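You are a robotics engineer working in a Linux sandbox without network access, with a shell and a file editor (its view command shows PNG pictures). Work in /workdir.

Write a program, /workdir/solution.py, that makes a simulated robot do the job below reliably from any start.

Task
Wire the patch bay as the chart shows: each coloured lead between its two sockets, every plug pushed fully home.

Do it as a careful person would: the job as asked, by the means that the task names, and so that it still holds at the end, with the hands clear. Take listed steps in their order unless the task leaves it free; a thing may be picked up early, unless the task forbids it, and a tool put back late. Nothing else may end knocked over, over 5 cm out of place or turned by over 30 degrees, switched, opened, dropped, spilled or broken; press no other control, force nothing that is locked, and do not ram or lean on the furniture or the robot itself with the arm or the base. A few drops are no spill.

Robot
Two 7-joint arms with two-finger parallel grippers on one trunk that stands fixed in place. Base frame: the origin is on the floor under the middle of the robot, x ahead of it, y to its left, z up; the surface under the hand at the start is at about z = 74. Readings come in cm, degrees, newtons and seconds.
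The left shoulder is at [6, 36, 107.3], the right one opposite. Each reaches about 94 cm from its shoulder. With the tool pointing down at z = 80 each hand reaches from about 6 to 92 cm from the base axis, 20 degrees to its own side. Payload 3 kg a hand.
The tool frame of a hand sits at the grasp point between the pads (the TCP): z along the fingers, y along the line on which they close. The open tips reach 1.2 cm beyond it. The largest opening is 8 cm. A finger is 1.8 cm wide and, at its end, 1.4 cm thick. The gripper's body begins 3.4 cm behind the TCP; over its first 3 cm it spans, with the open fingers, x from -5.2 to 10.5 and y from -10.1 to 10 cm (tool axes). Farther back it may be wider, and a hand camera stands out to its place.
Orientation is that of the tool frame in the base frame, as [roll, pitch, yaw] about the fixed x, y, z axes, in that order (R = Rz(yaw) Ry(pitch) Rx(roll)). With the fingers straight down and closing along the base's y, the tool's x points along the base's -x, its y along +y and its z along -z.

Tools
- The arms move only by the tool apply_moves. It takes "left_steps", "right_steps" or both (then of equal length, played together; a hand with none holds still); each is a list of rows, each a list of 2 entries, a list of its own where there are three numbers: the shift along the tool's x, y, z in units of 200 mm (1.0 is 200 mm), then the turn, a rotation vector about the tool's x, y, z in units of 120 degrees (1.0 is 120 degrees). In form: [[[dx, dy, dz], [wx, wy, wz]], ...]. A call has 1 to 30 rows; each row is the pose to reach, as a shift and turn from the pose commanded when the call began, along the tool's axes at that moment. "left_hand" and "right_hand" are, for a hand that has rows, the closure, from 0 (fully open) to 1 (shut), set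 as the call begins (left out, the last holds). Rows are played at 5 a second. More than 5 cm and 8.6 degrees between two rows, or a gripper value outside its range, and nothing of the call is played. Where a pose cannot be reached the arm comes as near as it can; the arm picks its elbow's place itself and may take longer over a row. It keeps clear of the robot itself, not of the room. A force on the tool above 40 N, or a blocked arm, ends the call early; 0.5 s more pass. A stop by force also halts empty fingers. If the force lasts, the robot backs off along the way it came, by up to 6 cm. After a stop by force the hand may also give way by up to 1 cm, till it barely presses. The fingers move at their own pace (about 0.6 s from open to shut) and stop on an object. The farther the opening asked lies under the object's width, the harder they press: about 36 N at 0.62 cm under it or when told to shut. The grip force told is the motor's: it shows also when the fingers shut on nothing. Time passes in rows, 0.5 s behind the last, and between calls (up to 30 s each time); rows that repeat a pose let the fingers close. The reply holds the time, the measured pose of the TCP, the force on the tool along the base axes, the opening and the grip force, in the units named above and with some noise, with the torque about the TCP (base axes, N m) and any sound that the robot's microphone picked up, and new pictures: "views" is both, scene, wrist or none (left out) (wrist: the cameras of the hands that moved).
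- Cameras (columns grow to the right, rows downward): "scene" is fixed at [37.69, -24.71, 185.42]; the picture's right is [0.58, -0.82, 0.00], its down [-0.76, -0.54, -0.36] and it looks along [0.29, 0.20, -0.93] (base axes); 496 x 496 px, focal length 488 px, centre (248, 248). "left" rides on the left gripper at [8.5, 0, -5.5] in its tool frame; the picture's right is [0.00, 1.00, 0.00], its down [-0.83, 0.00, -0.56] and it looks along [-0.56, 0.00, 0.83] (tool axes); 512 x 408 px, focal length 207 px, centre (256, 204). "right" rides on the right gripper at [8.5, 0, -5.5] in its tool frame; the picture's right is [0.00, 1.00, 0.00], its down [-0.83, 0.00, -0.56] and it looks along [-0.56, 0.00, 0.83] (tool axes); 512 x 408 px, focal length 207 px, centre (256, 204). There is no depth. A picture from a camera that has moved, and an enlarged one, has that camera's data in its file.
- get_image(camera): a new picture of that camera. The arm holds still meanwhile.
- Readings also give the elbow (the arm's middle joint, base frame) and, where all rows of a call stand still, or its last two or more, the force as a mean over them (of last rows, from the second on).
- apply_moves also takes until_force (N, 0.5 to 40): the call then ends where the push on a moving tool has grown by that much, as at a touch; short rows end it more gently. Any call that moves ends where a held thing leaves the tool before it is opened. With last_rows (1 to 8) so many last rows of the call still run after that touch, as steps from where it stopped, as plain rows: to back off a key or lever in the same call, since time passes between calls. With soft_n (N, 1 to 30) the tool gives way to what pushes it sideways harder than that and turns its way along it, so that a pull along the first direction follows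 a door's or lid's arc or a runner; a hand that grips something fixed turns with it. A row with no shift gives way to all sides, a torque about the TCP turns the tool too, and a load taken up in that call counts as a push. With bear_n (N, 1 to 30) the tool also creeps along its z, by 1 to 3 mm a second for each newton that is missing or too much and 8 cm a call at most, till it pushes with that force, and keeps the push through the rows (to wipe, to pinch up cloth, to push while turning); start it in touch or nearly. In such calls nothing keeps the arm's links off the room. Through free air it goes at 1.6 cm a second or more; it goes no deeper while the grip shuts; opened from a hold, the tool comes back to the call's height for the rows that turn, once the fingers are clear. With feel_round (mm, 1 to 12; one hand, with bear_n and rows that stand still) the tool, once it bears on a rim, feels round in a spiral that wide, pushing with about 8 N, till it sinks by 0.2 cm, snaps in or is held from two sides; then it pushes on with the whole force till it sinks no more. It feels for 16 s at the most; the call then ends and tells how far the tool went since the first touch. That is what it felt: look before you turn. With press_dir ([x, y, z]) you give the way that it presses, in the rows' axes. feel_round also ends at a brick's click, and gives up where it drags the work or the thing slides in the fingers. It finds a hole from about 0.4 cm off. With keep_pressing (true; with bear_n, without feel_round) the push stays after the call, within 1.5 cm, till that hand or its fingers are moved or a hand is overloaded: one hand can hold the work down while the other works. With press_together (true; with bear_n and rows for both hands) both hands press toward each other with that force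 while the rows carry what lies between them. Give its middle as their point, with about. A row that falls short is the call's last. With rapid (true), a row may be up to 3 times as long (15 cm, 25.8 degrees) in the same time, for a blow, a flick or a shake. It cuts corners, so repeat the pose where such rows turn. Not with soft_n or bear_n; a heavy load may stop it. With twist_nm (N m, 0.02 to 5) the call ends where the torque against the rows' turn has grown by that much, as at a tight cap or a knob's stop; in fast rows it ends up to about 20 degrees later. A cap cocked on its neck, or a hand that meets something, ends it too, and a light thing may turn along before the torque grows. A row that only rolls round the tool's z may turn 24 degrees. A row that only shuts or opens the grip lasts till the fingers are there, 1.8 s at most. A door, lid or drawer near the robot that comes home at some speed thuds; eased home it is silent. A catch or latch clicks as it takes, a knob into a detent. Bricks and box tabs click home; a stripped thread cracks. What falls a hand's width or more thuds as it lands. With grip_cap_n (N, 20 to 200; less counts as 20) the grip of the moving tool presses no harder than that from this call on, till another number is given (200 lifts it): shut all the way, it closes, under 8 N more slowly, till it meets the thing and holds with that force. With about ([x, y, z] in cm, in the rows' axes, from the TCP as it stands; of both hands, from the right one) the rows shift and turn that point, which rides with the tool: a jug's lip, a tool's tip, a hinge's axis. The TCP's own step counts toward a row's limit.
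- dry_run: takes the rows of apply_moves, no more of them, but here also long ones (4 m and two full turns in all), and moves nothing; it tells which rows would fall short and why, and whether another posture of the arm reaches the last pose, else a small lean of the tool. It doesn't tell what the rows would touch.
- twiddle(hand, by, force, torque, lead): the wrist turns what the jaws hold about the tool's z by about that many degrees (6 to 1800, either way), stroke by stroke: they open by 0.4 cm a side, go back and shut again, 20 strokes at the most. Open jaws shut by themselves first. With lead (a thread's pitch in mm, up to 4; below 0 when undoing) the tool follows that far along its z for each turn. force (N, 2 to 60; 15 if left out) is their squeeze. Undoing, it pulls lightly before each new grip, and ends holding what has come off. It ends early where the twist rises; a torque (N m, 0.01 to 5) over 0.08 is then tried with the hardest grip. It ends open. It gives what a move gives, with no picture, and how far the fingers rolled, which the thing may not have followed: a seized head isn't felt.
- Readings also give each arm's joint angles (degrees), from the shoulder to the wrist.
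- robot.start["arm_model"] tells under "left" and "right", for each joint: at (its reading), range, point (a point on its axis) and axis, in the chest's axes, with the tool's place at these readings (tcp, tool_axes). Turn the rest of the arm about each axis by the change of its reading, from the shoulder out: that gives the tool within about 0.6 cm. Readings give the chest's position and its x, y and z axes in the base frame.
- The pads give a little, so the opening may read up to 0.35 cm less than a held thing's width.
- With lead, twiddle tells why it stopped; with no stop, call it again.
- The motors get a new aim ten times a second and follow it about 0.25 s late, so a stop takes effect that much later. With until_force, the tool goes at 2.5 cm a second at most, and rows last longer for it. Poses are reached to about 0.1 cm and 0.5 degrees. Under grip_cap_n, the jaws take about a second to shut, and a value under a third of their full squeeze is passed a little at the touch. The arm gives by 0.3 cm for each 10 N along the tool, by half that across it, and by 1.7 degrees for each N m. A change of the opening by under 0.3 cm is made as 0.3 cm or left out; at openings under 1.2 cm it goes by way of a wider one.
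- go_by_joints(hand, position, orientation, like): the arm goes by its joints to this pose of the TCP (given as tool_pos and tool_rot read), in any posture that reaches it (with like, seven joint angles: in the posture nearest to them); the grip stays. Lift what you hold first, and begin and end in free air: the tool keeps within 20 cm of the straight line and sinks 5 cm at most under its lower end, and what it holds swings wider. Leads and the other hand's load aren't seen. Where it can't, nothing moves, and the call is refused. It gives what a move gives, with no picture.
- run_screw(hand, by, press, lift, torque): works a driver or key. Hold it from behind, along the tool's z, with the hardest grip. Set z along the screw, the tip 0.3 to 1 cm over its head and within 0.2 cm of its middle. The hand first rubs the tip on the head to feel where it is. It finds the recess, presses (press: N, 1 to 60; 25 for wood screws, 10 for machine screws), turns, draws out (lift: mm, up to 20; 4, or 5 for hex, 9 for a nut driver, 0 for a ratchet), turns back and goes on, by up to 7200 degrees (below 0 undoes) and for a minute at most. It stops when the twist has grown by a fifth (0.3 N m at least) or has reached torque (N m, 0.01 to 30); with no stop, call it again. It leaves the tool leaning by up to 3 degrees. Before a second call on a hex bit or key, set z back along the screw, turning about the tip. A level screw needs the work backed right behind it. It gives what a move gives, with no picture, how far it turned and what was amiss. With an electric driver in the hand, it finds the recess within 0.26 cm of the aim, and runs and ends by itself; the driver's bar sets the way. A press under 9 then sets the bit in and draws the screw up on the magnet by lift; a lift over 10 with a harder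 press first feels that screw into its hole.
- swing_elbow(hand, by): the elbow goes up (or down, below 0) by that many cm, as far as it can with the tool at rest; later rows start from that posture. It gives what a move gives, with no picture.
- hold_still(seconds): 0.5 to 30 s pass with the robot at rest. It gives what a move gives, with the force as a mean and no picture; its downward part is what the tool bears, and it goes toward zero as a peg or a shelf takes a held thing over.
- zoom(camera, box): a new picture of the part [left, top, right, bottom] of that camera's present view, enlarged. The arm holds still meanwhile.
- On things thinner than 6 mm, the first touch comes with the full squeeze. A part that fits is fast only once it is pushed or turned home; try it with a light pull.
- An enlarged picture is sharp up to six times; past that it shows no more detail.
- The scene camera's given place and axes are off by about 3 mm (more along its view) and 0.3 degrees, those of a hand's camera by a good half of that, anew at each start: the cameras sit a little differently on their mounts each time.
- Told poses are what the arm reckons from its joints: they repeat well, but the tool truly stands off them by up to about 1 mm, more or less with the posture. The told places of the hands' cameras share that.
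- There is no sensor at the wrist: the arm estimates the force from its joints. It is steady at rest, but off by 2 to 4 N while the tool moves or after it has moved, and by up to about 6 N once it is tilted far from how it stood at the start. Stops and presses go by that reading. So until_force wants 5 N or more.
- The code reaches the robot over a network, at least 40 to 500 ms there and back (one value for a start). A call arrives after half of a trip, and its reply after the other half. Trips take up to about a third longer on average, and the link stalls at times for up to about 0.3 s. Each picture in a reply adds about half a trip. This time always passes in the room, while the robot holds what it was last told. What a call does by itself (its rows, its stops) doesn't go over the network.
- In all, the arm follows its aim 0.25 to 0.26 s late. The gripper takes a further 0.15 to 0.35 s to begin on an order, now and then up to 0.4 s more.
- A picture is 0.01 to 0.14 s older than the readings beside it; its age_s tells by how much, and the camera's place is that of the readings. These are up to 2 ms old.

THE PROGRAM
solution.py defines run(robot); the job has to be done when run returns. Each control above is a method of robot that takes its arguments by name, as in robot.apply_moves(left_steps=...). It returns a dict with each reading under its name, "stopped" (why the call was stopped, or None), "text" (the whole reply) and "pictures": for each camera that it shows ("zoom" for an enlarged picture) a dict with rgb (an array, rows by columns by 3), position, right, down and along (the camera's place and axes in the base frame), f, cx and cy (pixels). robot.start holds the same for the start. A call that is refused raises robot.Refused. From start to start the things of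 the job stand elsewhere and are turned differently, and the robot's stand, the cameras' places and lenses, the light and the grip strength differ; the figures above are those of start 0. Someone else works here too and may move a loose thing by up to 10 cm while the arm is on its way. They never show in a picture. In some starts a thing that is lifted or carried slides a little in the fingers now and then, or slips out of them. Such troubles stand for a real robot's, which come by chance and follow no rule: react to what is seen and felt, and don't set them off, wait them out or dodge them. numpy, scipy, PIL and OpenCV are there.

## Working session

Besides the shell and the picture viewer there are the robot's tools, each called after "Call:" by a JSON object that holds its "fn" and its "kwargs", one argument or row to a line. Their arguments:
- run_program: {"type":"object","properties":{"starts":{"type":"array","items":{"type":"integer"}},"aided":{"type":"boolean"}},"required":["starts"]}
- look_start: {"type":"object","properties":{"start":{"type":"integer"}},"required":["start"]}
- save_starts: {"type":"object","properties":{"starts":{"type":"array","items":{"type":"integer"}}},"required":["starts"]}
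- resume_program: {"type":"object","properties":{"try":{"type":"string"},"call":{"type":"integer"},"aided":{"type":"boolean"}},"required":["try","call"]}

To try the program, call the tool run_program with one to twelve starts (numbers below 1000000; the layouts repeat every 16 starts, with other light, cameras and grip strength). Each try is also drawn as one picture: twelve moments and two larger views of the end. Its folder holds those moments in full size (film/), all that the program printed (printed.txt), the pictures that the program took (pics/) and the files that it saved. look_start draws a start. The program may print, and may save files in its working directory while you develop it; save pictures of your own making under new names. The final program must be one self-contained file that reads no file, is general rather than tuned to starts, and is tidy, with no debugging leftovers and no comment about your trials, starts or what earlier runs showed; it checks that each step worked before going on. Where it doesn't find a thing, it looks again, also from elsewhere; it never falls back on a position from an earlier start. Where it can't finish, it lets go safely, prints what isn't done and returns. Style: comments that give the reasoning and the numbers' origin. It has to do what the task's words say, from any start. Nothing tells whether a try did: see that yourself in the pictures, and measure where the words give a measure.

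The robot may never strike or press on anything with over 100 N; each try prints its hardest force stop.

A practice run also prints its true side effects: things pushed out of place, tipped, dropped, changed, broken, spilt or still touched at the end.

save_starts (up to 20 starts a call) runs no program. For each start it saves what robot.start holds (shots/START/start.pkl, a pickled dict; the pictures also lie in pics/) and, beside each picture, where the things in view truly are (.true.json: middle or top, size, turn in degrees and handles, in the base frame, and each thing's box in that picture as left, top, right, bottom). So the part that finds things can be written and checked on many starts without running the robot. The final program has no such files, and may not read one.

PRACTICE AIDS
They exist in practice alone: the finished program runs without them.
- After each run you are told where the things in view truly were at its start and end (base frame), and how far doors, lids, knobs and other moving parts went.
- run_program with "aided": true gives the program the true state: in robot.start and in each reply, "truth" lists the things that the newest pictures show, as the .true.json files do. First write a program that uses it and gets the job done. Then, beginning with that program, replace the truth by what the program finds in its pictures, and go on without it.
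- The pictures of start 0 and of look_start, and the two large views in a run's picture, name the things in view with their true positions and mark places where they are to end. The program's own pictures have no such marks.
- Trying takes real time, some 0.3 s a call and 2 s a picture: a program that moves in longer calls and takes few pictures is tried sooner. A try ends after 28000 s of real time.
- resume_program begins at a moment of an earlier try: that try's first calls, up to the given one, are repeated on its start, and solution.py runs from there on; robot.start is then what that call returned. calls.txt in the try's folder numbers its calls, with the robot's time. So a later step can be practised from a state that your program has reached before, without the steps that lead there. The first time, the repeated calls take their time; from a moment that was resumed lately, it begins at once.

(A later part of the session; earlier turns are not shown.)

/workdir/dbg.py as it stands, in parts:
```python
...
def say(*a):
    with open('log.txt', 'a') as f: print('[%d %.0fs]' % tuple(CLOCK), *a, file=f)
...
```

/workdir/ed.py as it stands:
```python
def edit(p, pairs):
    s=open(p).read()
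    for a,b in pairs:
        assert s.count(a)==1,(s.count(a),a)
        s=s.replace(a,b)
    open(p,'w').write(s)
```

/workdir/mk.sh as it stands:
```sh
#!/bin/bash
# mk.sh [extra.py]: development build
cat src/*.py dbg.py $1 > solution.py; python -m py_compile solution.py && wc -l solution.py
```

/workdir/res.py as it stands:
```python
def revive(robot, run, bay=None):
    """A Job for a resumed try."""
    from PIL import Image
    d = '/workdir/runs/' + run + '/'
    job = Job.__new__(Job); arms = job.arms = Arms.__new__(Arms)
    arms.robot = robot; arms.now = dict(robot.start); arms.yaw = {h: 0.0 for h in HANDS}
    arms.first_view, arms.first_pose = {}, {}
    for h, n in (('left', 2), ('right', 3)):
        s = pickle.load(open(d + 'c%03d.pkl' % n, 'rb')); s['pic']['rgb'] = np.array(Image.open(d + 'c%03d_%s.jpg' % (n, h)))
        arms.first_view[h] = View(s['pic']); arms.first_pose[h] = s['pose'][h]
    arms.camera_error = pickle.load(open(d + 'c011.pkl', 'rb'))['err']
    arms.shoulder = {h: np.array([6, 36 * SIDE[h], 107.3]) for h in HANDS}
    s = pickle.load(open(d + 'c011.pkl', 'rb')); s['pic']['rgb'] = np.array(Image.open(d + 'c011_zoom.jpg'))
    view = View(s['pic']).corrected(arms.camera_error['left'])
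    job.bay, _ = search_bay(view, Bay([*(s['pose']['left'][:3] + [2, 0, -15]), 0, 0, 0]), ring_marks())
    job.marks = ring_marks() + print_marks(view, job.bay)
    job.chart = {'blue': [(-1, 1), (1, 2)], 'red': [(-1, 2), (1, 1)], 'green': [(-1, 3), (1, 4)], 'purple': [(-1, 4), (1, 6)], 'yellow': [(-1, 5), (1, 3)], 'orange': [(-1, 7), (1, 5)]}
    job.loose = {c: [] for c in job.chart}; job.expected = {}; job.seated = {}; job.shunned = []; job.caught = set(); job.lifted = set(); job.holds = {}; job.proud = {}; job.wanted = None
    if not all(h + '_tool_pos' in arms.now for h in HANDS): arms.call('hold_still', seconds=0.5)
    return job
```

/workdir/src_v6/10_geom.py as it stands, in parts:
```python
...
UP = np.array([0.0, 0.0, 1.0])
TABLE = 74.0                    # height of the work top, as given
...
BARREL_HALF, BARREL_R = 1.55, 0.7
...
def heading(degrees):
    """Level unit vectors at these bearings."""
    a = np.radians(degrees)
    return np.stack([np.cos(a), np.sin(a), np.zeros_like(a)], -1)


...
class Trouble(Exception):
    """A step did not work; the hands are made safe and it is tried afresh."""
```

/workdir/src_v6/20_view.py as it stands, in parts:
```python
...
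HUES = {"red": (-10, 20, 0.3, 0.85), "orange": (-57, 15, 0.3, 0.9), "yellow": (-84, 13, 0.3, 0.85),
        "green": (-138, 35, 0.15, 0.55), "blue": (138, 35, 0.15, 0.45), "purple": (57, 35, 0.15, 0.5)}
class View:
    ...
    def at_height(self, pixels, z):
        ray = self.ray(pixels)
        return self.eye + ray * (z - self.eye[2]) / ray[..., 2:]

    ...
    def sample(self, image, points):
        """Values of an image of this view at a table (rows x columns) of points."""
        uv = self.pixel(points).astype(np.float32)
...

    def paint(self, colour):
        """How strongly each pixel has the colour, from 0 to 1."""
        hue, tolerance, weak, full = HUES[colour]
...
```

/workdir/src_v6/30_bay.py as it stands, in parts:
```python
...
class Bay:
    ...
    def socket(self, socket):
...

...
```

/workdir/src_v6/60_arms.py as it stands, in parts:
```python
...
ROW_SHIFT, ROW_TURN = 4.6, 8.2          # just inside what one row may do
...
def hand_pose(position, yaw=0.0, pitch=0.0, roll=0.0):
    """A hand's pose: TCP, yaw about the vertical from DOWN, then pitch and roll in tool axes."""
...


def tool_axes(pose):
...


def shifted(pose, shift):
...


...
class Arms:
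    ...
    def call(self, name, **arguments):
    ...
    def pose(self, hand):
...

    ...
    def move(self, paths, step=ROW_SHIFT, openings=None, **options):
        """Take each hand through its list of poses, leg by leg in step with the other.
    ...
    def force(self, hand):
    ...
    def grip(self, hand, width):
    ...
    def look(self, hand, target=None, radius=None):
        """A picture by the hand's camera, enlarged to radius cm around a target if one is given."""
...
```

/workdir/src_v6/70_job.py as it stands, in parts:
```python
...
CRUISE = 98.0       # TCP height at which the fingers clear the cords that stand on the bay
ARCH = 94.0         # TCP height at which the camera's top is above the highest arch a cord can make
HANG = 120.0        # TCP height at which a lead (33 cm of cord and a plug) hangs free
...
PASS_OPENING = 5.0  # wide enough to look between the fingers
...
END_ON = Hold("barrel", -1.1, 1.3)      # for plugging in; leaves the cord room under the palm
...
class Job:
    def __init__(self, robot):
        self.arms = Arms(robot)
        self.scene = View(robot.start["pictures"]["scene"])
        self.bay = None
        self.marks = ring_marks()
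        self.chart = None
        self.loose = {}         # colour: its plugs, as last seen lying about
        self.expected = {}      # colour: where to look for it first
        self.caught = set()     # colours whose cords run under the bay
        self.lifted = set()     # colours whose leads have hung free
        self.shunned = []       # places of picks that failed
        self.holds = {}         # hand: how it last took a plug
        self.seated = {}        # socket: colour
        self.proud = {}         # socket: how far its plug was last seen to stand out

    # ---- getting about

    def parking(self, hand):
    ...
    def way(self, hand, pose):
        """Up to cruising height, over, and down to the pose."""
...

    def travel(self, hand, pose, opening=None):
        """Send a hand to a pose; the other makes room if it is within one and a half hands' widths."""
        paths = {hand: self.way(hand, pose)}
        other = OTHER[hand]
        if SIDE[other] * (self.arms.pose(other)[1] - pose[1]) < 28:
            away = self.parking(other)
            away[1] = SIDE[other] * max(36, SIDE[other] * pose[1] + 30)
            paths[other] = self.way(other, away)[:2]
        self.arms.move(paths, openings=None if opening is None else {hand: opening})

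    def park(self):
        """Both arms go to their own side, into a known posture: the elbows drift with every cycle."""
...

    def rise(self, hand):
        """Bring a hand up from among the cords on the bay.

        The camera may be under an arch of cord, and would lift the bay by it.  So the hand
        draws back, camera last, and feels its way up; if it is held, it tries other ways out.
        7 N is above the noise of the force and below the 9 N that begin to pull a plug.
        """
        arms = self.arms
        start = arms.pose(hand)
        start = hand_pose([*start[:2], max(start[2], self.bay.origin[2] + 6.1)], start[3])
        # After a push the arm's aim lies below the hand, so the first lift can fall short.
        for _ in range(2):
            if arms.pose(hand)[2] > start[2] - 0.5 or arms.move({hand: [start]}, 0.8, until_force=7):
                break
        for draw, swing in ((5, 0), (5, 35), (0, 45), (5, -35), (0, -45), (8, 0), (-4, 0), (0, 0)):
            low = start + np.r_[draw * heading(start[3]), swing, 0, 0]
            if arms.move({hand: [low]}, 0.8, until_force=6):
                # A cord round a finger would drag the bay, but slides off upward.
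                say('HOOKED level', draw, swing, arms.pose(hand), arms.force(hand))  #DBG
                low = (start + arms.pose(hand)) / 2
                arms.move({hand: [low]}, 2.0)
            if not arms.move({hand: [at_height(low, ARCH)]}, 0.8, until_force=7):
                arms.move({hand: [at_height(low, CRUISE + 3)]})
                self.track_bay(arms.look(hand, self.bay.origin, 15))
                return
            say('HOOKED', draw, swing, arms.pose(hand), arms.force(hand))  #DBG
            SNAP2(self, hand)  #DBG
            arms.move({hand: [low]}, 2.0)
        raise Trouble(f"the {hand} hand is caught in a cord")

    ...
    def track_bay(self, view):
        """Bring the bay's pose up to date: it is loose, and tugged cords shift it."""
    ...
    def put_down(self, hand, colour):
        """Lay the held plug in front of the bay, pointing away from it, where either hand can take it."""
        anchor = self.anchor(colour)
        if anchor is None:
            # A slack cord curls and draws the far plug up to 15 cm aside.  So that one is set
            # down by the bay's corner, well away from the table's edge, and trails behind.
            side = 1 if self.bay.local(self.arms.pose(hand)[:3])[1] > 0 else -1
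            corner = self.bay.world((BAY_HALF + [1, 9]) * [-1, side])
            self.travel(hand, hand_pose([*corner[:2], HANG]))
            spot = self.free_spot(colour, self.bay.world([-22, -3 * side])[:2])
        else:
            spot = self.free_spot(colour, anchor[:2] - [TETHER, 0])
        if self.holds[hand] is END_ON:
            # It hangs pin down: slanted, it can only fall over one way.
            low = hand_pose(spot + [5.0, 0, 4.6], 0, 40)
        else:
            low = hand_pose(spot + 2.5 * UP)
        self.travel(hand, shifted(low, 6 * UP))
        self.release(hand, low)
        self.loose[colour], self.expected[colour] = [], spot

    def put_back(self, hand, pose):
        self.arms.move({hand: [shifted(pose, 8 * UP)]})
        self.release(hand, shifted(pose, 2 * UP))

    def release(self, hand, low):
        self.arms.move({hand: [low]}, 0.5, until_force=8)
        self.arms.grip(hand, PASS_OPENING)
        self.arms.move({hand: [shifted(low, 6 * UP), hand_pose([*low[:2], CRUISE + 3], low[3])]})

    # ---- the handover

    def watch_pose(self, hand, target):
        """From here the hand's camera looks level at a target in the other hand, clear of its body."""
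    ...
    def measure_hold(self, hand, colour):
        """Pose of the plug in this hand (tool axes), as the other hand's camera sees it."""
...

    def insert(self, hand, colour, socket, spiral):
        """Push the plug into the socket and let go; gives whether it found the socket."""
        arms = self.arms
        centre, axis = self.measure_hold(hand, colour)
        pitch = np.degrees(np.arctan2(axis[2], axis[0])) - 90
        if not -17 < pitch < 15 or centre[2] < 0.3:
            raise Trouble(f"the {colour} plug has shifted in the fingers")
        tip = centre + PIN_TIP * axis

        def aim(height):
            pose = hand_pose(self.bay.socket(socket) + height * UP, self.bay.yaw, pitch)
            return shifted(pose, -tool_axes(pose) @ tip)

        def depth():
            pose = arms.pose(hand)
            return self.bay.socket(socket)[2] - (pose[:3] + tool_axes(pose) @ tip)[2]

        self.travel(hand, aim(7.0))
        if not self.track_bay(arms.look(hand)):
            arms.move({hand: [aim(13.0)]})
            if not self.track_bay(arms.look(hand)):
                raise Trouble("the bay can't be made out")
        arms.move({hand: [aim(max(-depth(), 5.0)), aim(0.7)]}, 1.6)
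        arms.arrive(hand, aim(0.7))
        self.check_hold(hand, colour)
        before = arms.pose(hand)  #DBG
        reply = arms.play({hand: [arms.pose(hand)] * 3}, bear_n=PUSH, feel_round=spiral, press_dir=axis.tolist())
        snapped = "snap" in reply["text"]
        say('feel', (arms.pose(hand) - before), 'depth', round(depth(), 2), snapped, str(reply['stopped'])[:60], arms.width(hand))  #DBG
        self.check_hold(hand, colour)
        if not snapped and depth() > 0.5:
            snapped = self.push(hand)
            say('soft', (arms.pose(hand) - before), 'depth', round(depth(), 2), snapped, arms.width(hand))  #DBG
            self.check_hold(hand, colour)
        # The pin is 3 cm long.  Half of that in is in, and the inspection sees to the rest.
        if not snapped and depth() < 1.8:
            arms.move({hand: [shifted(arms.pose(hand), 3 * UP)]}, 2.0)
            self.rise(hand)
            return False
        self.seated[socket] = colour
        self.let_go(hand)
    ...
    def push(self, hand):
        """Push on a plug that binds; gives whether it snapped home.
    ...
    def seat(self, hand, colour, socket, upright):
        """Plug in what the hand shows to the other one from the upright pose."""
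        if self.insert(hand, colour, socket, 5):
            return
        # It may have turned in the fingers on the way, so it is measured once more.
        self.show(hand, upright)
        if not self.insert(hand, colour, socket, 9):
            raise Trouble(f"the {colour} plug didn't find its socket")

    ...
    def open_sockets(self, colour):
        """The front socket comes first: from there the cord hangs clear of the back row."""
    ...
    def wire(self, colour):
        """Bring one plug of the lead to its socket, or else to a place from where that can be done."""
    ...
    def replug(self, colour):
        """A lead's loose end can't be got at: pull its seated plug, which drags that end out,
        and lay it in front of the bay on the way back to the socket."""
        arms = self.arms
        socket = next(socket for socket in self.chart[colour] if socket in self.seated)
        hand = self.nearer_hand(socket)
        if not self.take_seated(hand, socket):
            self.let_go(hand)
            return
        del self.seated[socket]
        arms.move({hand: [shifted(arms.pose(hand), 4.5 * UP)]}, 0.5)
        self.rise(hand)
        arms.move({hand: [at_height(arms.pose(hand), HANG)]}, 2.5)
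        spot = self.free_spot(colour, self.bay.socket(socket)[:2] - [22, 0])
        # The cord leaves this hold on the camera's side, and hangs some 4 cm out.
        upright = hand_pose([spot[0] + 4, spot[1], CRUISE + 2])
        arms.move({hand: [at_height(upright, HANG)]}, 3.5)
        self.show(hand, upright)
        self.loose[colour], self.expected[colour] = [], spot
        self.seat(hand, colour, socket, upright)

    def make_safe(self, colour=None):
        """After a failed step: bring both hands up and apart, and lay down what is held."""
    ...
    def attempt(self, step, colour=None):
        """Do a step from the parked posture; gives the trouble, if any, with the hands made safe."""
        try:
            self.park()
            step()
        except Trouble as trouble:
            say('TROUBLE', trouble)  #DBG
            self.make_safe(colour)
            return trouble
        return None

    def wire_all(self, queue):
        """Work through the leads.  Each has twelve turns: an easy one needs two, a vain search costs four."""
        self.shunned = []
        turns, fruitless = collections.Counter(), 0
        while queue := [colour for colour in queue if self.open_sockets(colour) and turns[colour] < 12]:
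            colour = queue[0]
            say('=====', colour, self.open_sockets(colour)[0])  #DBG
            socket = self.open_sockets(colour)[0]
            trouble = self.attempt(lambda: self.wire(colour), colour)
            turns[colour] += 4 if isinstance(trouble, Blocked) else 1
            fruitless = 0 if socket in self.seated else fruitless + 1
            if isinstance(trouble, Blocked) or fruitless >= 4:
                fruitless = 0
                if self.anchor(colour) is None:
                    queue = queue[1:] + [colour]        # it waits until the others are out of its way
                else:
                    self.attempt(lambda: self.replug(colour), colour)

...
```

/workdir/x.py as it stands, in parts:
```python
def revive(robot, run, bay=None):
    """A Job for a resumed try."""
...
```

```bash
cd /workdir && cat > /tmp/edits.py <<'EOF'
from ed import edit
edit('src/70_job.py', [
# budget
('''        self.proud = {}         # socket: how far its plug was last seen to stand out
''','''        self.proud = {}         # socket: how far its plug was last seen to stand out
        self.turns = collections.Counter()      # colour: turns spent on it
        self.failures = 0       # steps that have failed in a row
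'''),
('''            self.make_safe(colour)
            return trouble
        return None
''','''            self.make_safe(colour)
            self.failures += 1
            if self.failures >= 2 * len(HUES):
                raise Trouble(f"nothing works any more, last of all: {trouble}") from None
            return trouble
        self.failures = 0
        return None
'''),
('''        turns, fruitless = collections.Counter(), 0
        while queue := [colour for colour in queue if self.open_sockets(colour) and turns[colour] < 12]:
''','''        fruitless = 0
        while queue := [colour for colour in queue if self.open_sockets(colour) and self.turns[colour] < 14]:
'''),
('''            turns[colour] += 4 if''','''            self.turns[colour] += 4 if'''),
('''Each has twelve turns: an easy one needs two, a vain search costs four."""''',
 '''Each has 14 turns: an easy one needs two, a vain search costs four."""'''),
# room for the other hand
('''    def travel(self, hand, pose, opening=None):
        """Send a hand to a pose; the other makes room if it is within one and a half hands' widths."""
''','''    def travel(self, hand, pose, opening=None, room=28):
        """Send a hand to a pose.  The other one makes room: as a rule, one and a half hands' widths."""
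'''),
('''- pose[1]) < 28:''','''- pose[1]) < room:'''),
('''SIDE[other] * pose[1] + 30)''','''SIDE[other] * pose[1] + room + 2)'''),
# shedding the cord
('''        if self.holds[hand] is END_ON:
            # It hangs pin down: slanted, it can only fall over one way.
            low = hand_pose(spot + [5.0, 0, 4.6], 0, 40)
        else:
            low = hand_pose(spot + 2.5 * UP)
        self.travel(hand, shifted(low, 6 * UP))
        self.release(hand, low)
        self.loose[colour], self.expected[colour] = [], spot
''','''        self.loose[colour], self.expected[colour] = [], spot
        if self.holds[hand] is END_ON:
            # It hangs pin down: slanted, it can only fall over one way.
            low = hand_pose(spot + [5.0, 0, 4.6], 0, 40)
            self.travel(hand, shifted(low, 6 * UP), room=44)
            self.release(hand, low, 8)
            # The cord may stay hanging on a pad's ledge; with the hand rolled it slides off.
            self.arms.move({hand: [hand_pose([*low[:2], TABLE + 16], 0, 0, roll) for roll in (0, 55, -55, 0)]})
        else:
            low = hand_pose(spot + 2.5 * UP)
            self.travel(hand, shifted(low, 6 * UP))
            self.release(hand, low, PASS_OPENING)
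        self.arms.move({hand: [hand_pose([*low[:2], CRUISE + 3])]})
'''),
('''        self.release(hand, shifted(pose, 2 * UP))

    def release(self, hand, low):
        self.arms.move({hand: [low]}, 0.5, until_force=8)
        self.arms.grip(hand, PASS_OPENING)
        self.arms.move({hand: [shifted(low, 6 * UP), hand_pose([*low[:2], CRUISE + 3], low[3])]})
''','''        self.release(hand, shifted(pose, 2 * UP), PASS_OPENING)

    def release(self, hand, low, opening):
        self.arms.move({hand: [low]}, 0.5, until_force=8)
        self.arms.grip(hand, opening)
        self.arms.move({hand: [shifted(low, 6 * UP)]})
'''),
# insert
('''    def insert(self, hand, colour, socket, spiral):
        """Push the plug into the socket and let go; gives whether it found the socket."""
        arms = self.arms
        centre, axis = self.measure_hold(hand, colour)
''','''    def insert(self, hand, colour, socket, spiral, centre, axis):
        """Push the plug, which lies so in tool axes, into the socket and let go; gives whether it went in."""
        arms = self.arms
'''),
('''        self.travel(hand, aim(7.0))
        if not self.track_bay(arms.look(hand)):
            arms.move({hand: [aim(13.0)]})
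            if not self.track_bay(arms.look(hand)):
                raise Trouble("the bay can't be made out")
''','''        for height in (7.0, 13.0):
            self.travel(hand, aim(height))
            view = arms.look(hand)
            if self.track_bay(view):
                break
        else:
            raise Trouble("the bay can't be made out")
        ring = self.bay.socket(socket) + 0.2 * UP + BARREL_R * heading(np.arange(0, 360, 15))
        crossed = max(view.sample(view.paint(c), ring[None]).max() for c in HUES) > 0.6
'''),
('''        if not snapped and depth() > 0.5:
            snapped = self.push(hand)
            say('soft', (arms''','''        # On a cord that lies across the ring, a plug may snap in and still stand 0.1 cm proud.
        if (crossed or not snapped) and depth() > 0.5:
            snapped |= self.push(hand)
            say('soft', crossed, (arms'''),
('''        if self.insert(hand, colour, socket, 5):
            return''','''        if self.insert(hand, colour, socket, 5, *self.measure_hold(hand, colour)):
            return'''),
('''        if not self.insert(hand, colour, socket, 9):
''','''        if not self.insert(hand, colour, socket, 9, *self.measure_hold(hand, colour)):
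'''),
# replug
('''    def rise(self, hand):
''','''    def rise(self, hand, height=CRUISE + 3):
'''),
('''                arms.move({hand: [at_height(low, CRUISE + 3)]})
''','''                arms.move({hand: [at_height(low, height)]})
'''),
('''        arms.move({hand: [shifted(arms.pose(hand), 4.5 * UP)]}, 0.5)
        self.rise(hand)
        arms.move({hand: [at_height(arms.pose(hand), HANG)]}, 2.5)
''','''        axis = -UP @ tool_axes(arms.pose(hand))
        arms.move({hand: [shifted(arms.pose(hand), 4.5 * UP)]}, 0.5)
        self.rise(hand, ARCH)
        if arms.move({hand: [at_height(arms.pose(hand), HANG)]}, 1.5, until_force=7):
            # The cord is wound round other plugs, and would lift the bay: the plug goes back as it came.
            say('RECOVER tethered', arms.pose(hand), arms.force(hand))  #DBG
            if not self.insert(hand, colour, socket, 9, -END_ON.along * axis, axis):
                raise Trouble(f"the {colour} plug didn't find its socket again")
            return
'''),
])
EOF
python /tmp/edits.py 2>&1 || PYTHONPATH=. python /tmp/edits.py; grep -n "put_back" src/70_job.py
```

```text
438:                self.put_back(hand, start)
472:                    self.put_back(hand, start)
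515:    def put_back(self, hand, pose):
```

```bash
cd /workdir && sed -i 's/job.wanted = None/job.turns = collections.Counter(); job.failures = 0/' res.py && head -40 runs/038_start54/log.txt | cut -c1-170; grep -n "" runs/038_start54/log.txt | sed -n 40,80p | cut -c1-170
```

```text
[0 0s] [('show', False, 'raise'), ('show', True, 'raise'), ('hang', False, 'drop'), ('stage', True, 'drop'), ('over', False, 'drop'), ('both', True, 'raise'), ('both', Fa
[9 11s] calib [(14, [0.0, 0.01]), (11, [-0.0, -0.01]), (11, [-0.0, -0.01]), (14, [0.01, 0.01]), (14, [-0.0, 0.0]), (14, [-0.0, -0.01])]
[9 11s] calib {'left': array([ 0.08, -0.04, -0.32, -0.03, -0.11,  0.09]), 'right': array([-0.03, -0.08,  0.38, -0.08,  0.08,  0.1 ])} [71.04  2.63 79.1   2.17  0.79  0.35
[11 14s] bay [70.99  2.59 79.17  2.19  0.97  0.51] 14
[14 16s] chart {'blue': [(-1, 1), (1, 2)], 'red': [(-1, 2), (1, 1)], 'green': [(-1, 3), (1, 4)], 'purple': [(-1, 4), (1, 6)], 'yellow': [(-1, 5), (1, 3)], 'orange': [(-1,
[14 16s] blue [([61.1, -39.8, 179.9], 0.65), ([61.2, -35.6, 179.5], 0.64)]
[14 16s] red [([54.5, 25.4, 162.3], 0.7), ([53.2, 21.5, 162.7], 0.69)]
[14 16s] green [([63.0, 39.1, 155.5], 0.7), ([64.7, 43.0, 155.2], 0.7)]
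[14 16s] purple [([55.0, 11.4, 193.3], 0.69), ([54.2, 15.6, 192.8], 0.68)]
[14 16s] yellow [([56.4, -8.2, 180.3], 0.7), ([56.5, -12.4, 180.6], 0.7)]
[14 16s] orange [([63.9, -24.3, 195.9], 0.62), ([65.1, -28.3, 196.0], 0.61)]
[14 16s] order ['yellow', 'purple', 'red', 'orange', 'green', 'blue']
[14 16s] ===== yellow (-1, 5)
[18 26s] found left [([56.5, -12.4, 74.7, 181.7, 0.0], 0.7), ([56.4, -8.2, 74.7, 181.3, 0.0], 0.7)]
[18 26s] cost 35.8 left pin [ 56.48 -12.43  74.7 ]
[18 26s] cost 28.0 left barrel [ 56.48 -12.43  74.7 ]
[18 26s] cost 30.6 left cord [ 56.48 -12.43  74.7 ]
[18 26s] cost 35.5 left pin [56.36 -8.23 74.7 ]
[18 26s] cost 27.7 left barrel [56.36 -8.23 74.7 ]
[18 26s] cost 30.3 left cord [56.36 -8.23 74.7 ]
[18 26s] cost 35.3 right pin [ 56.48 -12.43  74.7 ]
[18 26s] cost 27.6 right barrel [ 56.48 -12.43  74.7 ]
[18 26s] cost 30.3 right cord [ 56.48 -12.43  74.7 ]
[18 26s] cost 35.5 right pin [56.36 -8.23 74.7 ]
[18 26s] cost 27.8 right barrel [56.36 -8.23 74.7 ]
[18 26s] cost 30.4 right cord [56.36 -8.23 74.7 ]
[20 31s] fixed [ 56.48 -12.38  74.73 181.23  -4.55] 0.7
[22 36s] grip barrel [ 56.48 -12.38  75.32   1.23   0.     0.  ] 0.0 2.9 touched False 75.35
[23 37s] width 1.29
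[23 37s] RECOVER entry [ 62.94 -12.52  74.2 ]
[28 44s] bay [71.08  2.62 79.15  2.35  1.87  0.02] 27
[28 44s] RECOVER draw [ 61.44 -12.58  92.5    1.2    0.     0.  ] [-0.6  0.2 -7.7] [0.21 0.06 0.3 ]
[37 56s] bay [70.98  2.51 79.23  2.32  0.68  0.48] 31
[37 56s] RECOVER drawn [ 0.08 -0.03  0.1   0.08 -0.22 -0.1 ] [-2.  -1.5  1. ]
[42 68s] ===== yellow (-1, 5)
[45 73s] found left [([44.9, 1.5, 74.7, 179.7, 0.0], 0.7), ([61.3, -16.2, 74.7, 282.1, 0.0], 0.6)]
[45 73s] cost 7.0 left pin [44.89  1.5  74.7 ]
[45 73s] cost 26.2 left barrel [44.89  1.5  74.7 ]
[45 73s] cost 31.5 left cord [44.89  1.5  74.7 ]
[45 73s] cost 8.2 right pin [44.89  1.5  74.7 ]
40:[45 73s] cost 8.2 right pin [44.89  1.5  74.7 ]
41:[45 73s] cost 27.4 right barrel [44.89  1.5  74.7 ]
42:[45 73s] cost 32.7 right cord [44.89  1.5  74.7 ]
43:[45 73s] cost 8.7 right pin [ 61.28 -16.18  74.7 ]
44:[45 73s] cost 28.5 right barrel [ 61.28 -16.18  74.7 ]
45:[45 73s] cost 31.6 right cord [ 61.28 -16.18  74.7 ]
46:[47 76s] fixed [ 44.79   1.54  74.81 179.45  -1.18] 0.7
47:[49 82s] grip pin [41.79  1.57 75.32 -0.55  0.    0.  ] 0.0 2.1 touched False 75.36
48:[50 84s] width 0.53
49:[52 97s] spot [44.   -1.58 74.  ]
50:[54 101s] held [ 0.58 -3.   -0.11] [0.66]
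51:[57 109s] took 1.29 [0.5, -2.5, -0.7] [-4.1, -0.4, 1.3]
52:[59 114s] RECOVER inject ('show', False, 'raise')
53:[59 114s] TROUBLE injected raise
54:[65 130s] ===== yellow (-1, 5)
55:[69 140s] found left []
56:[71 142s] found left []
57:[73 145s] found left []
58:[75 148s] found right []
59:[77 151s] found left []
60:[79 155s] found left [([49.1, -32.5, 74.7, 98.8, 0.0], 0.7), ([47.4, -27.8, 74.7, 47.7, 0.0], 0.7)]
61:[79 155s] cost 7.5 left pin [ 47.4  -27.78  74.7 ]
62:[79 155s] cost 26.3 right barrel [ 49.1  -32.53  74.7 ]
63:[79 155s] cost 31.4 right cord [ 49.1  -32.53  74.7 ]
64:[82 162s] fixed [ 47.35 -27.76  74.8   48.49   0.  ] 0.6738556
65:[84 168s] grip pin [  49.34  -25.51   75.32 -131.51    0.      0.  ] 0.0 2.1 touched False 75.32
66:[85 169s] width 0.53
67:[86 173s] spot [44.   -1.67 74.  ]
68:[89 181s] held [ 0.47 -2.93 -0.55] [0.66]
69:[92 189s] took 1.33 [1.7, 1.2, 0.3] [-4.9, 0.0, 0.3]
70:[95 194s] held [-0.55  1.18 98.  ] [0.56]
71:[97 197s] bay [71.    2.63 79.15  2.31  0.63  0.43] 28
72:[99 205s] feel [ 0.01 -0.07 -4.01  0.    1.1  -0.2 ] depth 3.27 True stopped in row 3 (right hand): it sank and bears again, or i 1.33
73:[105 217s] bay [71.    2.6  79.14  2.27  0.27  0.58] 30
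74:[105 217s] ===== yellow (1, 3)
75:[109 226s] found right [([53.7, -5.7, 74.7, 211.2, 0.0], 0.66)]
76:[109 226s] cost 29.1 left pin [53.74 -5.69 74.7 ]
77:[109 226s] cost 28.3 left barrel [53.74 -5.69 74.7 ]
78:[109 226s] cost 33.8 left cord [53.74 -5.69 74.7 ]
79:[109 226s] cost 7.5 right pin [53.74 -5.69 74.7 ]
80:[109 226s] cost 26.7 right barrel [53.74 -5.69 74.7 ]
```

```bash
cd /workdir && cat > e34.py <<'EOF'
def run(robot):
    job = revive(robot, '038_start54')
    arms = job.arms
    job.seated = {(-1, 5): 'yellow'}; job.holds['left'] = END_ON; job.lifted.add('yellow')
    job.make_safe('yellow')
    arms.call('get_image', camera='scene')
    job.park()
    arms.call('get_image', camera='scene')
    # a tether, simulated: the lift to HANG stops at once
    move = arms.move
    def fake(paths, step=ROW_SHIFT, openings=None, **o):
        if o.get('until_force') == 7 and step == 1.5:
            h = next(iter(paths)); move({h: [shifted(arms.pose(h), 2 * UP)]}); return True
        return move(paths, step, openings, **o)
    arms.move = fake
    say('replug tethered', job.attempt(lambda: job.replug('yellow'), 'yellow'), job.seated)
    arms.move = move
    say('replug', job.attempt(lambda: job.replug('yellow'), 'yellow'), job.seated)
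    say('wire', job.attempt(lambda: job.wire('yellow'), 'yellow'), job.seated)
    job.park()
EOF
cat res.py e34.py > x.py; ./mk.sh x.py
```

```text
1783 solution.py
```

Call:
{"fn": "resume_program", "kwargs": {
  "try": "038_start54",
  "call": 124,
  "aided": true
}}

```text
start 54: the program ran to its end; ended at 462 s after 86 calls; force stops 0; side effects: none; picture: runs/042_start54/film.png
truly, at the start (base frame, cm): red patch lead middle [63.8, 20.3, 74.4]; red plug middle [53.5, 25.8, 74.7], turned 58.0 degrees; red plug middle [52.3, 21.9, 74.7], turned -105.0 degrees; blue patch lead middle [71.5, -37.9, 74.3]; blue plug middle [60.1, -35.6, 74.7], turned 9.0 degrees; blue plug middle [60.0, -39.8, 74.7], turned 80.0 degrees; yellow patch lead middle [66.9, -10.0, 74.3]; yellow plug middle [55.4, -8.3, 74.7], turned -70.0 degrees; yellow plug middle [55.5, -12.4, 74.7], turned 63.0 degrees; green patch lead middle [73.4, 36.7, 74.3]; green plug middle [63.8, 43.4, 74.7], turned 43.0 degrees; green plug middle [62.1, 39.6, 74.7], turned -103.0 degrees; orange patch lead middle [74.6, -23.5, 74.3]; orange plug middle [62.9, -24.6, 74.7], turned 73.0 degrees; orange plug middle [64.1, -28.6, 74.7], turned 95.0 degrees; purple patch lead middle [64.8, 15.7, 74.4]
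truly, at the end (base frame, cm): red patch lead middle [63.8, 20.3, 74.4]; red plug middle [53.5, 25.8, 74.7], turned 31.0 degrees; red plug middle [52.3, 21.9, 74.7], turned -106.0 degrees; blue patch lead middle [71.5, -37.9, 74.3]; blue plug middle [60.1, -35.6, 74.7], turned 9.0 degrees; blue plug middle [60.0, -39.8, 74.7], turned 80.0 degrees; yellow patch lead middle [74.0, 2.8, 84.5]; yellow plug middle [67.2, -1.6, 79.6], turned -78.0 degrees; yellow plug middle [74.8, 6.8, 79.7], turned -21.0 degrees; green patch lead middle [73.4, 36.7, 74.3]; green plug middle [62.1, 39.6, 74.7], turned -103.0 degrees; orange patch lead middle [74.6, -23.5, 74.3]; orange plug middle [62.9, -24.6, 74.7], turned 73.0 degrees; orange plug middle [64.1, -28.6, 74.7], turned 95.0 degrees; purple patch lead middle [64.8, 15.7, 74.4]; purple plug middle [53.2, 15.4, 74.7], turned -78.0 degrees
```

```bash
cd /workdir; cut -c1-200 runs/042_start54/log.txt; cat runs/042_start54/printed.txt
```

```text
[14 295s] bay [70.97  2.6  79.12  2.23  0.14  0.55] 30
[17 301s] RECOVER seated grip (-1, 5) [-0.06 -0.01  0.08  0.17 -0.1  -0.1 ] 1.33
[22 312s] bay [70.99  2.62 79.11  2.27  0.17  0.57] 30
[23 313s] RECOVER tethered [72.2  -1.39 96.02  2.4  -0.2  -0.2 ] [-0.6  0.7  0.7]
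[25 315s] bay [70.97  2.61 79.09  2.26  0.1   0.56] 28
[27 323s] feel [-0.11 -0.07 -3.67  0.   -1.   -0.3 ] depth 2.9 True stopped in row 3 (right hand): it sank and bears again, or i 1.33
[33 335s] bay [70.99  2.57 79.15  2.26  0.24  0.59] 30
[33 335s] replug tethered None {(-1, 5): 'yellow'}
[36 341s] bay [70.98  2.62 79.13  2.25  0.11  0.59] 30
[39 347s] RECOVER seated grip (-1, 5) [-0.04 -0.04  0.07 -0.05 -0.2  -0.1 ] 1.33
[44 358s] bay [71.02  2.63 79.13  2.28  0.13  0.6 ] 29
[48 375s] held [ 0.12  1.47 88.05] [0.57]
[50 378s] bay [70.99  2.62 79.12  2.23  0.15  0.56] 29
[52 385s] feel [-0.02  0.   -3.98  0.   -0.1   0.2 ] depth 3.29 True stopped in row 3 (right hand): it sank and bears again, or i 1.33
[58 397s] bay [71.01  2.61 79.15  2.27  0.21  0.58] 30
[58 397s] replug None {(-1, 5): 'yellow'}
[61 403s] found right [([61.2, -1.4, 74.7, 118.0, 0.0], 0.59)]
[61 403s] cost 30.8 left pin [61.21 -1.43 74.7 ]
[61 403s] cost 9.2 right pin [61.21 -1.43 74.7 ]
[63 407s] fixed [ 61.08  -1.45  74.88 117.49  -1.33] 0.6881973
[65 413s] grip pin [ 59.58   1.15  75.64 -62.51   0.    -8.  ] 1.48 1.3 touched False 75.68
[66 414s] width 0.49
[68 417s] held [ 0.9  -3.02  0.45] [0.71]
[71 425s] took 1.33 [-1.9, -0.1, 1.8] [-0.5, 0.5, -1.4]
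[74 430s] held [ 0.14  1.17 90.01] [0.71]
[76 433s] bay [71.01  2.57 79.1   2.25  0.31  0.79] 29
[78 440s] feel [-0.03  0.02 -3.93  0.   -0.1  -0.7 ] depth 3.23 True stopped in row 3 (left hand): it sank and bears again, or is 1.33
[84 453s] bay [71.02  2.55 79.15  2.27  0.15  0.84] 22
[84 453s] wire None {(-1, 5): 'yellow', (1, 3): 'yellow'}
```

View /workdir/runs/042_start54/film.png

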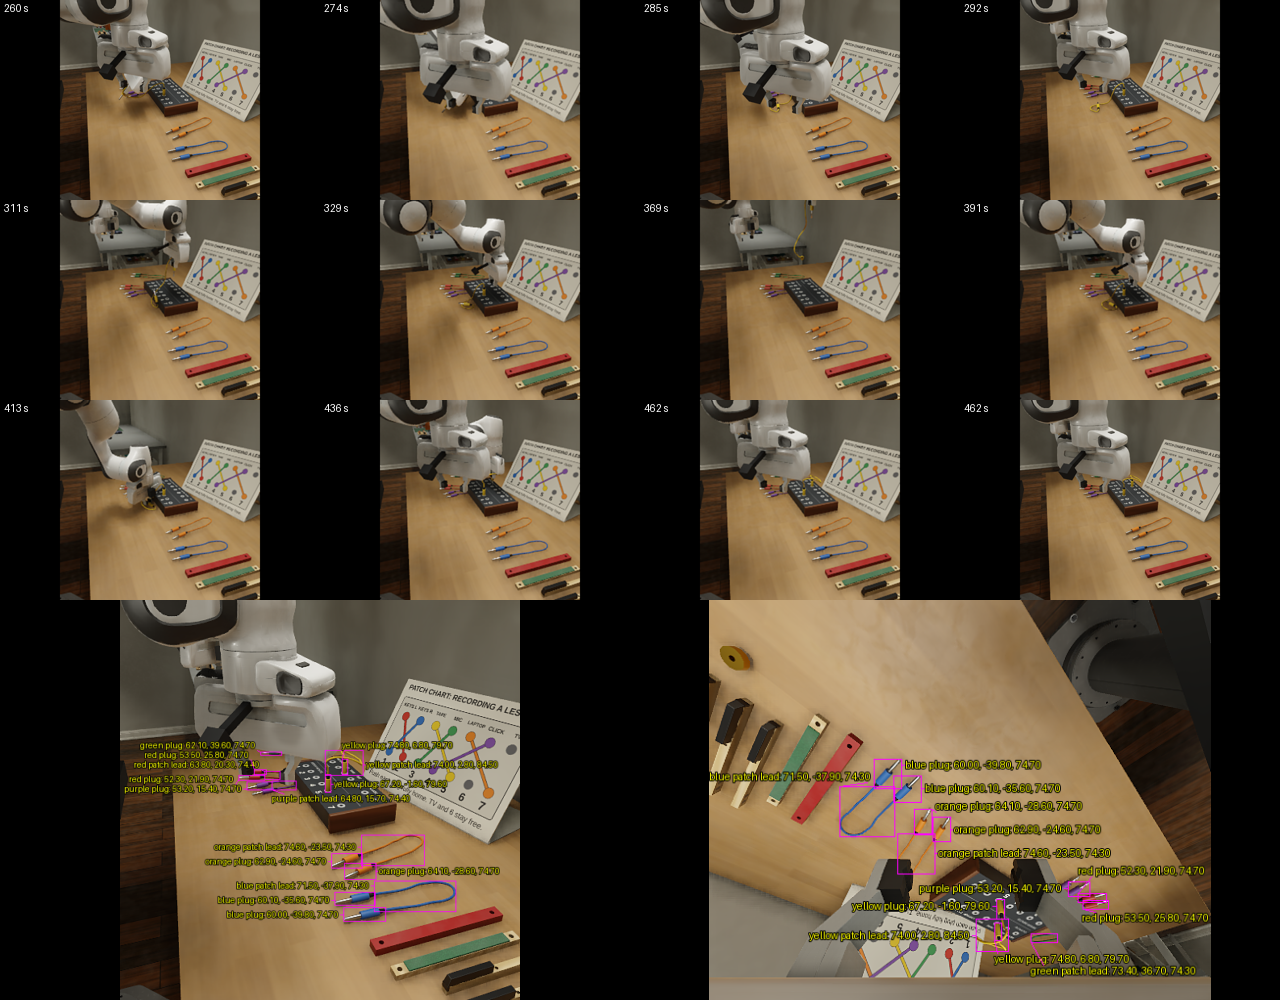

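```bash
cd /workdir && cat > final.sh <<'EOF'
#!/bin/bash
cat src/*.py | grep -v '#DBG$' > solution.py
python -c "import ast,sys; ast.parse(open('solution.py').read())" && wc -l solution.py
EOF
chmod +x final.sh; ./final.sh; grep -n "DBG\|say(\|TRACE\|SNAP\|HOOK" solution.py; awk 'length > 110 {print FILENAME": "FNR": "length": "$0}' src/*.py | grep -v '#DBG$'
```

```text
1676 solution.py
src/50_plug.py: 159: 118:         lowest = centre[:, 2] + np.minimum(PIN_TIP * axis[:, 2] - PIN_R, -BARREL_HALF * np.abs(axis[:, 2]) - BARREL_R)
src/50_plug.py: 166: 116:                        grid(np.arange(TABLE + 0.3, TABLE + 9, 0.15), [-10, -5, 0, 5, 10], np.arange(-45, 31, 7.5))])
src/50_plug.py: 176: 117:         rows += [[a, sign * c, -across, sign * along] for a, c in np.linspace(start, end, count) for sign in (1, -1)]
src/50_plug.py: 181: 111: REAR_OUTLINE = outline_points([((-2.5, 0.28), (-1.8, 0.38), 3), ((-BARREL_HALF, 0.55), (-BARREL_HALF, 0.6), 2),
src/50_plug.py: 182: 119:                                ((-1.35, BARREL_R), (1.35, BARREL_R), 8), ((BARREL_HALF, 0.6), (BARREL_HALF, 0.45), 2)])
src/50_plug.py: 183: 118: FRONT_OUTLINE = outline_points([((0.55, BARREL_R), (1.35, BARREL_R), 4), ((BARREL_HALF, 0.6), (BARREL_HALF, 0.45), 2),
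src/50_plug.py: 269: 111:         if np.linalg.norm(point - entry) < 0.6 and np.linalg.norm(point - boot) > np.linalg.norm(entry - boot):
src/60_arms.py: 56: 113:         return hand_pose(self.now[hand + "_tool_pos"], self.yaw[hand] + wrap(-yaw - self.yaw[hand]), pitch, roll)
src/60_arms.py: 99: 111:             goals = {hand: self.reachable(hand, path[min(leg, len(path) - 1)]) for hand, path in paths.items()}
src/60_arms.py: 110: 117:             stop = self.play({hand: [rows[hand][i] for i in part] for hand in paths}, openings, **options)["stopped"]
src/60_arms.py: 131: 120:         reply = self.call("go_by_joints", hand=hand, position=pose[:3].tolist(), orientation=angles.tolist(), like=like)
src/70_job.py: 292: 112:         """Cost, pose and opening of the best grip: a higher, leaning or narrower one may clear what is near."""
src/70_job.py: 302: 113:                 options.append((8 * self.intrusion(pose[:3] + points, sockets, others) + awkward, pose, opening))
src/70_job.py: 322: 112:         sweep = point + sweep[np.abs(sweep[:, 1]) > hold.width / 2 + 0.3] @ [plug.axis, np.cross(UP, plug.axis)]
src/70_job.py: 327: 111:         cost = grip + min(40 * cords, 3) + 10 * failed + 100 * max(0.55 - plug.rating, 0) + HOPELESS * hopeless
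src/70_job.py: 331: 121:         return cost + DETOUR + {BY_BARREL: 1, BY_CORD: 3, BY_PIN: 9}[hold] + HOPELESS * (stretch > REACH) + 0.1 * stretch
src/70_job.py: 508: 111:             self.arms.move({hand: [hand_pose([*low[:2], TABLE + 16], 0, 0, roll) for roll in (0, 55, -55, 0)]})
src/70_job.py: 563: 111:                    taker: [at_height(watch, reach(8, 4)[2] + 1), reach(8, 4)]}, openings={taker: PICK_OPENING})
src/70_job.py: 598: 114:         """The pitch that keeps the wrist 1.5 cm within reach.  Past 10 degrees the camera would sit on a plug."""
src/70_job.py: 631: 113:         reply = arms.play({hand: [arms.pose(hand)] * 3}, bear_n=PUSH, feel_round=spiral, press_dir=axis.tolist())
```

```bash
cd /workdir && cat > lint.py <<'EOF'
import ast, re, builtins, symtable, sys
src = open('solution.py').read(); tree = ast.parse(src)
# top-level names and methods never used
names = [n.name for n in ast.walk(tree) if isinstance(n, (ast.FunctionDef, ast.ClassDef))]
for n in tree.body:
    if isinstance(n, ast.Assign):
        for t in n.targets: names += [x.id for x in ast.walk(t) if isinstance(x, ast.Name)]
    if isinstance(n, (ast.Import, ast.ImportFrom)): names += [(a.asname or a.name) for a in n.names]
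used = [x.id for x in ast.walk(tree) if isinstance(x, ast.Name) and isinstance(x.ctx, ast.Load)] + [x.attr for x in ast.walk(tree) if isinstance(x, ast.Attribute) and isinstance(x.ctx, ast.Load)]
print('unused', [n for n in names if n not in used])
print('attrs unused', {x.attr for x in ast.walk(tree) if isinstance(x, ast.Attribute) and isinstance(x.ctx, ast.Store)} - set(used))
for f in ast.walk(tree):
    if isinstance(f, ast.FunctionDef):
        st = {x.id for x in ast.walk(f) if isinstance(x, ast.Name) and isinstance(x.ctx, ast.Store)} | {a.arg for a in f.args.args}
        ld = {x.id for x in ast.walk(f) if isinstance(x, ast.Name) and isinstance(x.ctx, ast.Load)}
        if st - ld - {'_'}: print(f.name, st - ld - {'_'})
def walk(t):
    for s in t.get_symbols():
        if s.is_global() and s.is_referenced() and s.get_name() not in names and not hasattr(builtins, s.get_name()): print('undefined', t.get_name(), s.get_name())
    for c in t.get_children(): walk(c)
walk(symtable.symtable(src, 's', 'exec'))
cls = {m.name for c in tree.body if isinstance(c, ast.ClassDef) for m in c.body if isinstance(m, ast.FunctionDef)} | {x.attr for x in ast.walk(tree) if isinstance(x, ast.Attribute) and isinstance(x.ctx, ast.Store)}
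for x in ast.walk(tree):
    if isinstance(x, ast.Attribute) and ast.unparse(x.value) in ('self', 'arms', 'self.arms', 'job', 'self.bay', 'view', 'plug') and x.attr not in cls: print('no attr', ast.unparse(x), x.lineno)
EOF
python lint.py
```

```text
unused ['__init__', '__init__', '__init__', '__init__', '__init__', '__init__']
attrs unused set()
parking {'self'}
watch_pose {'self'}
```

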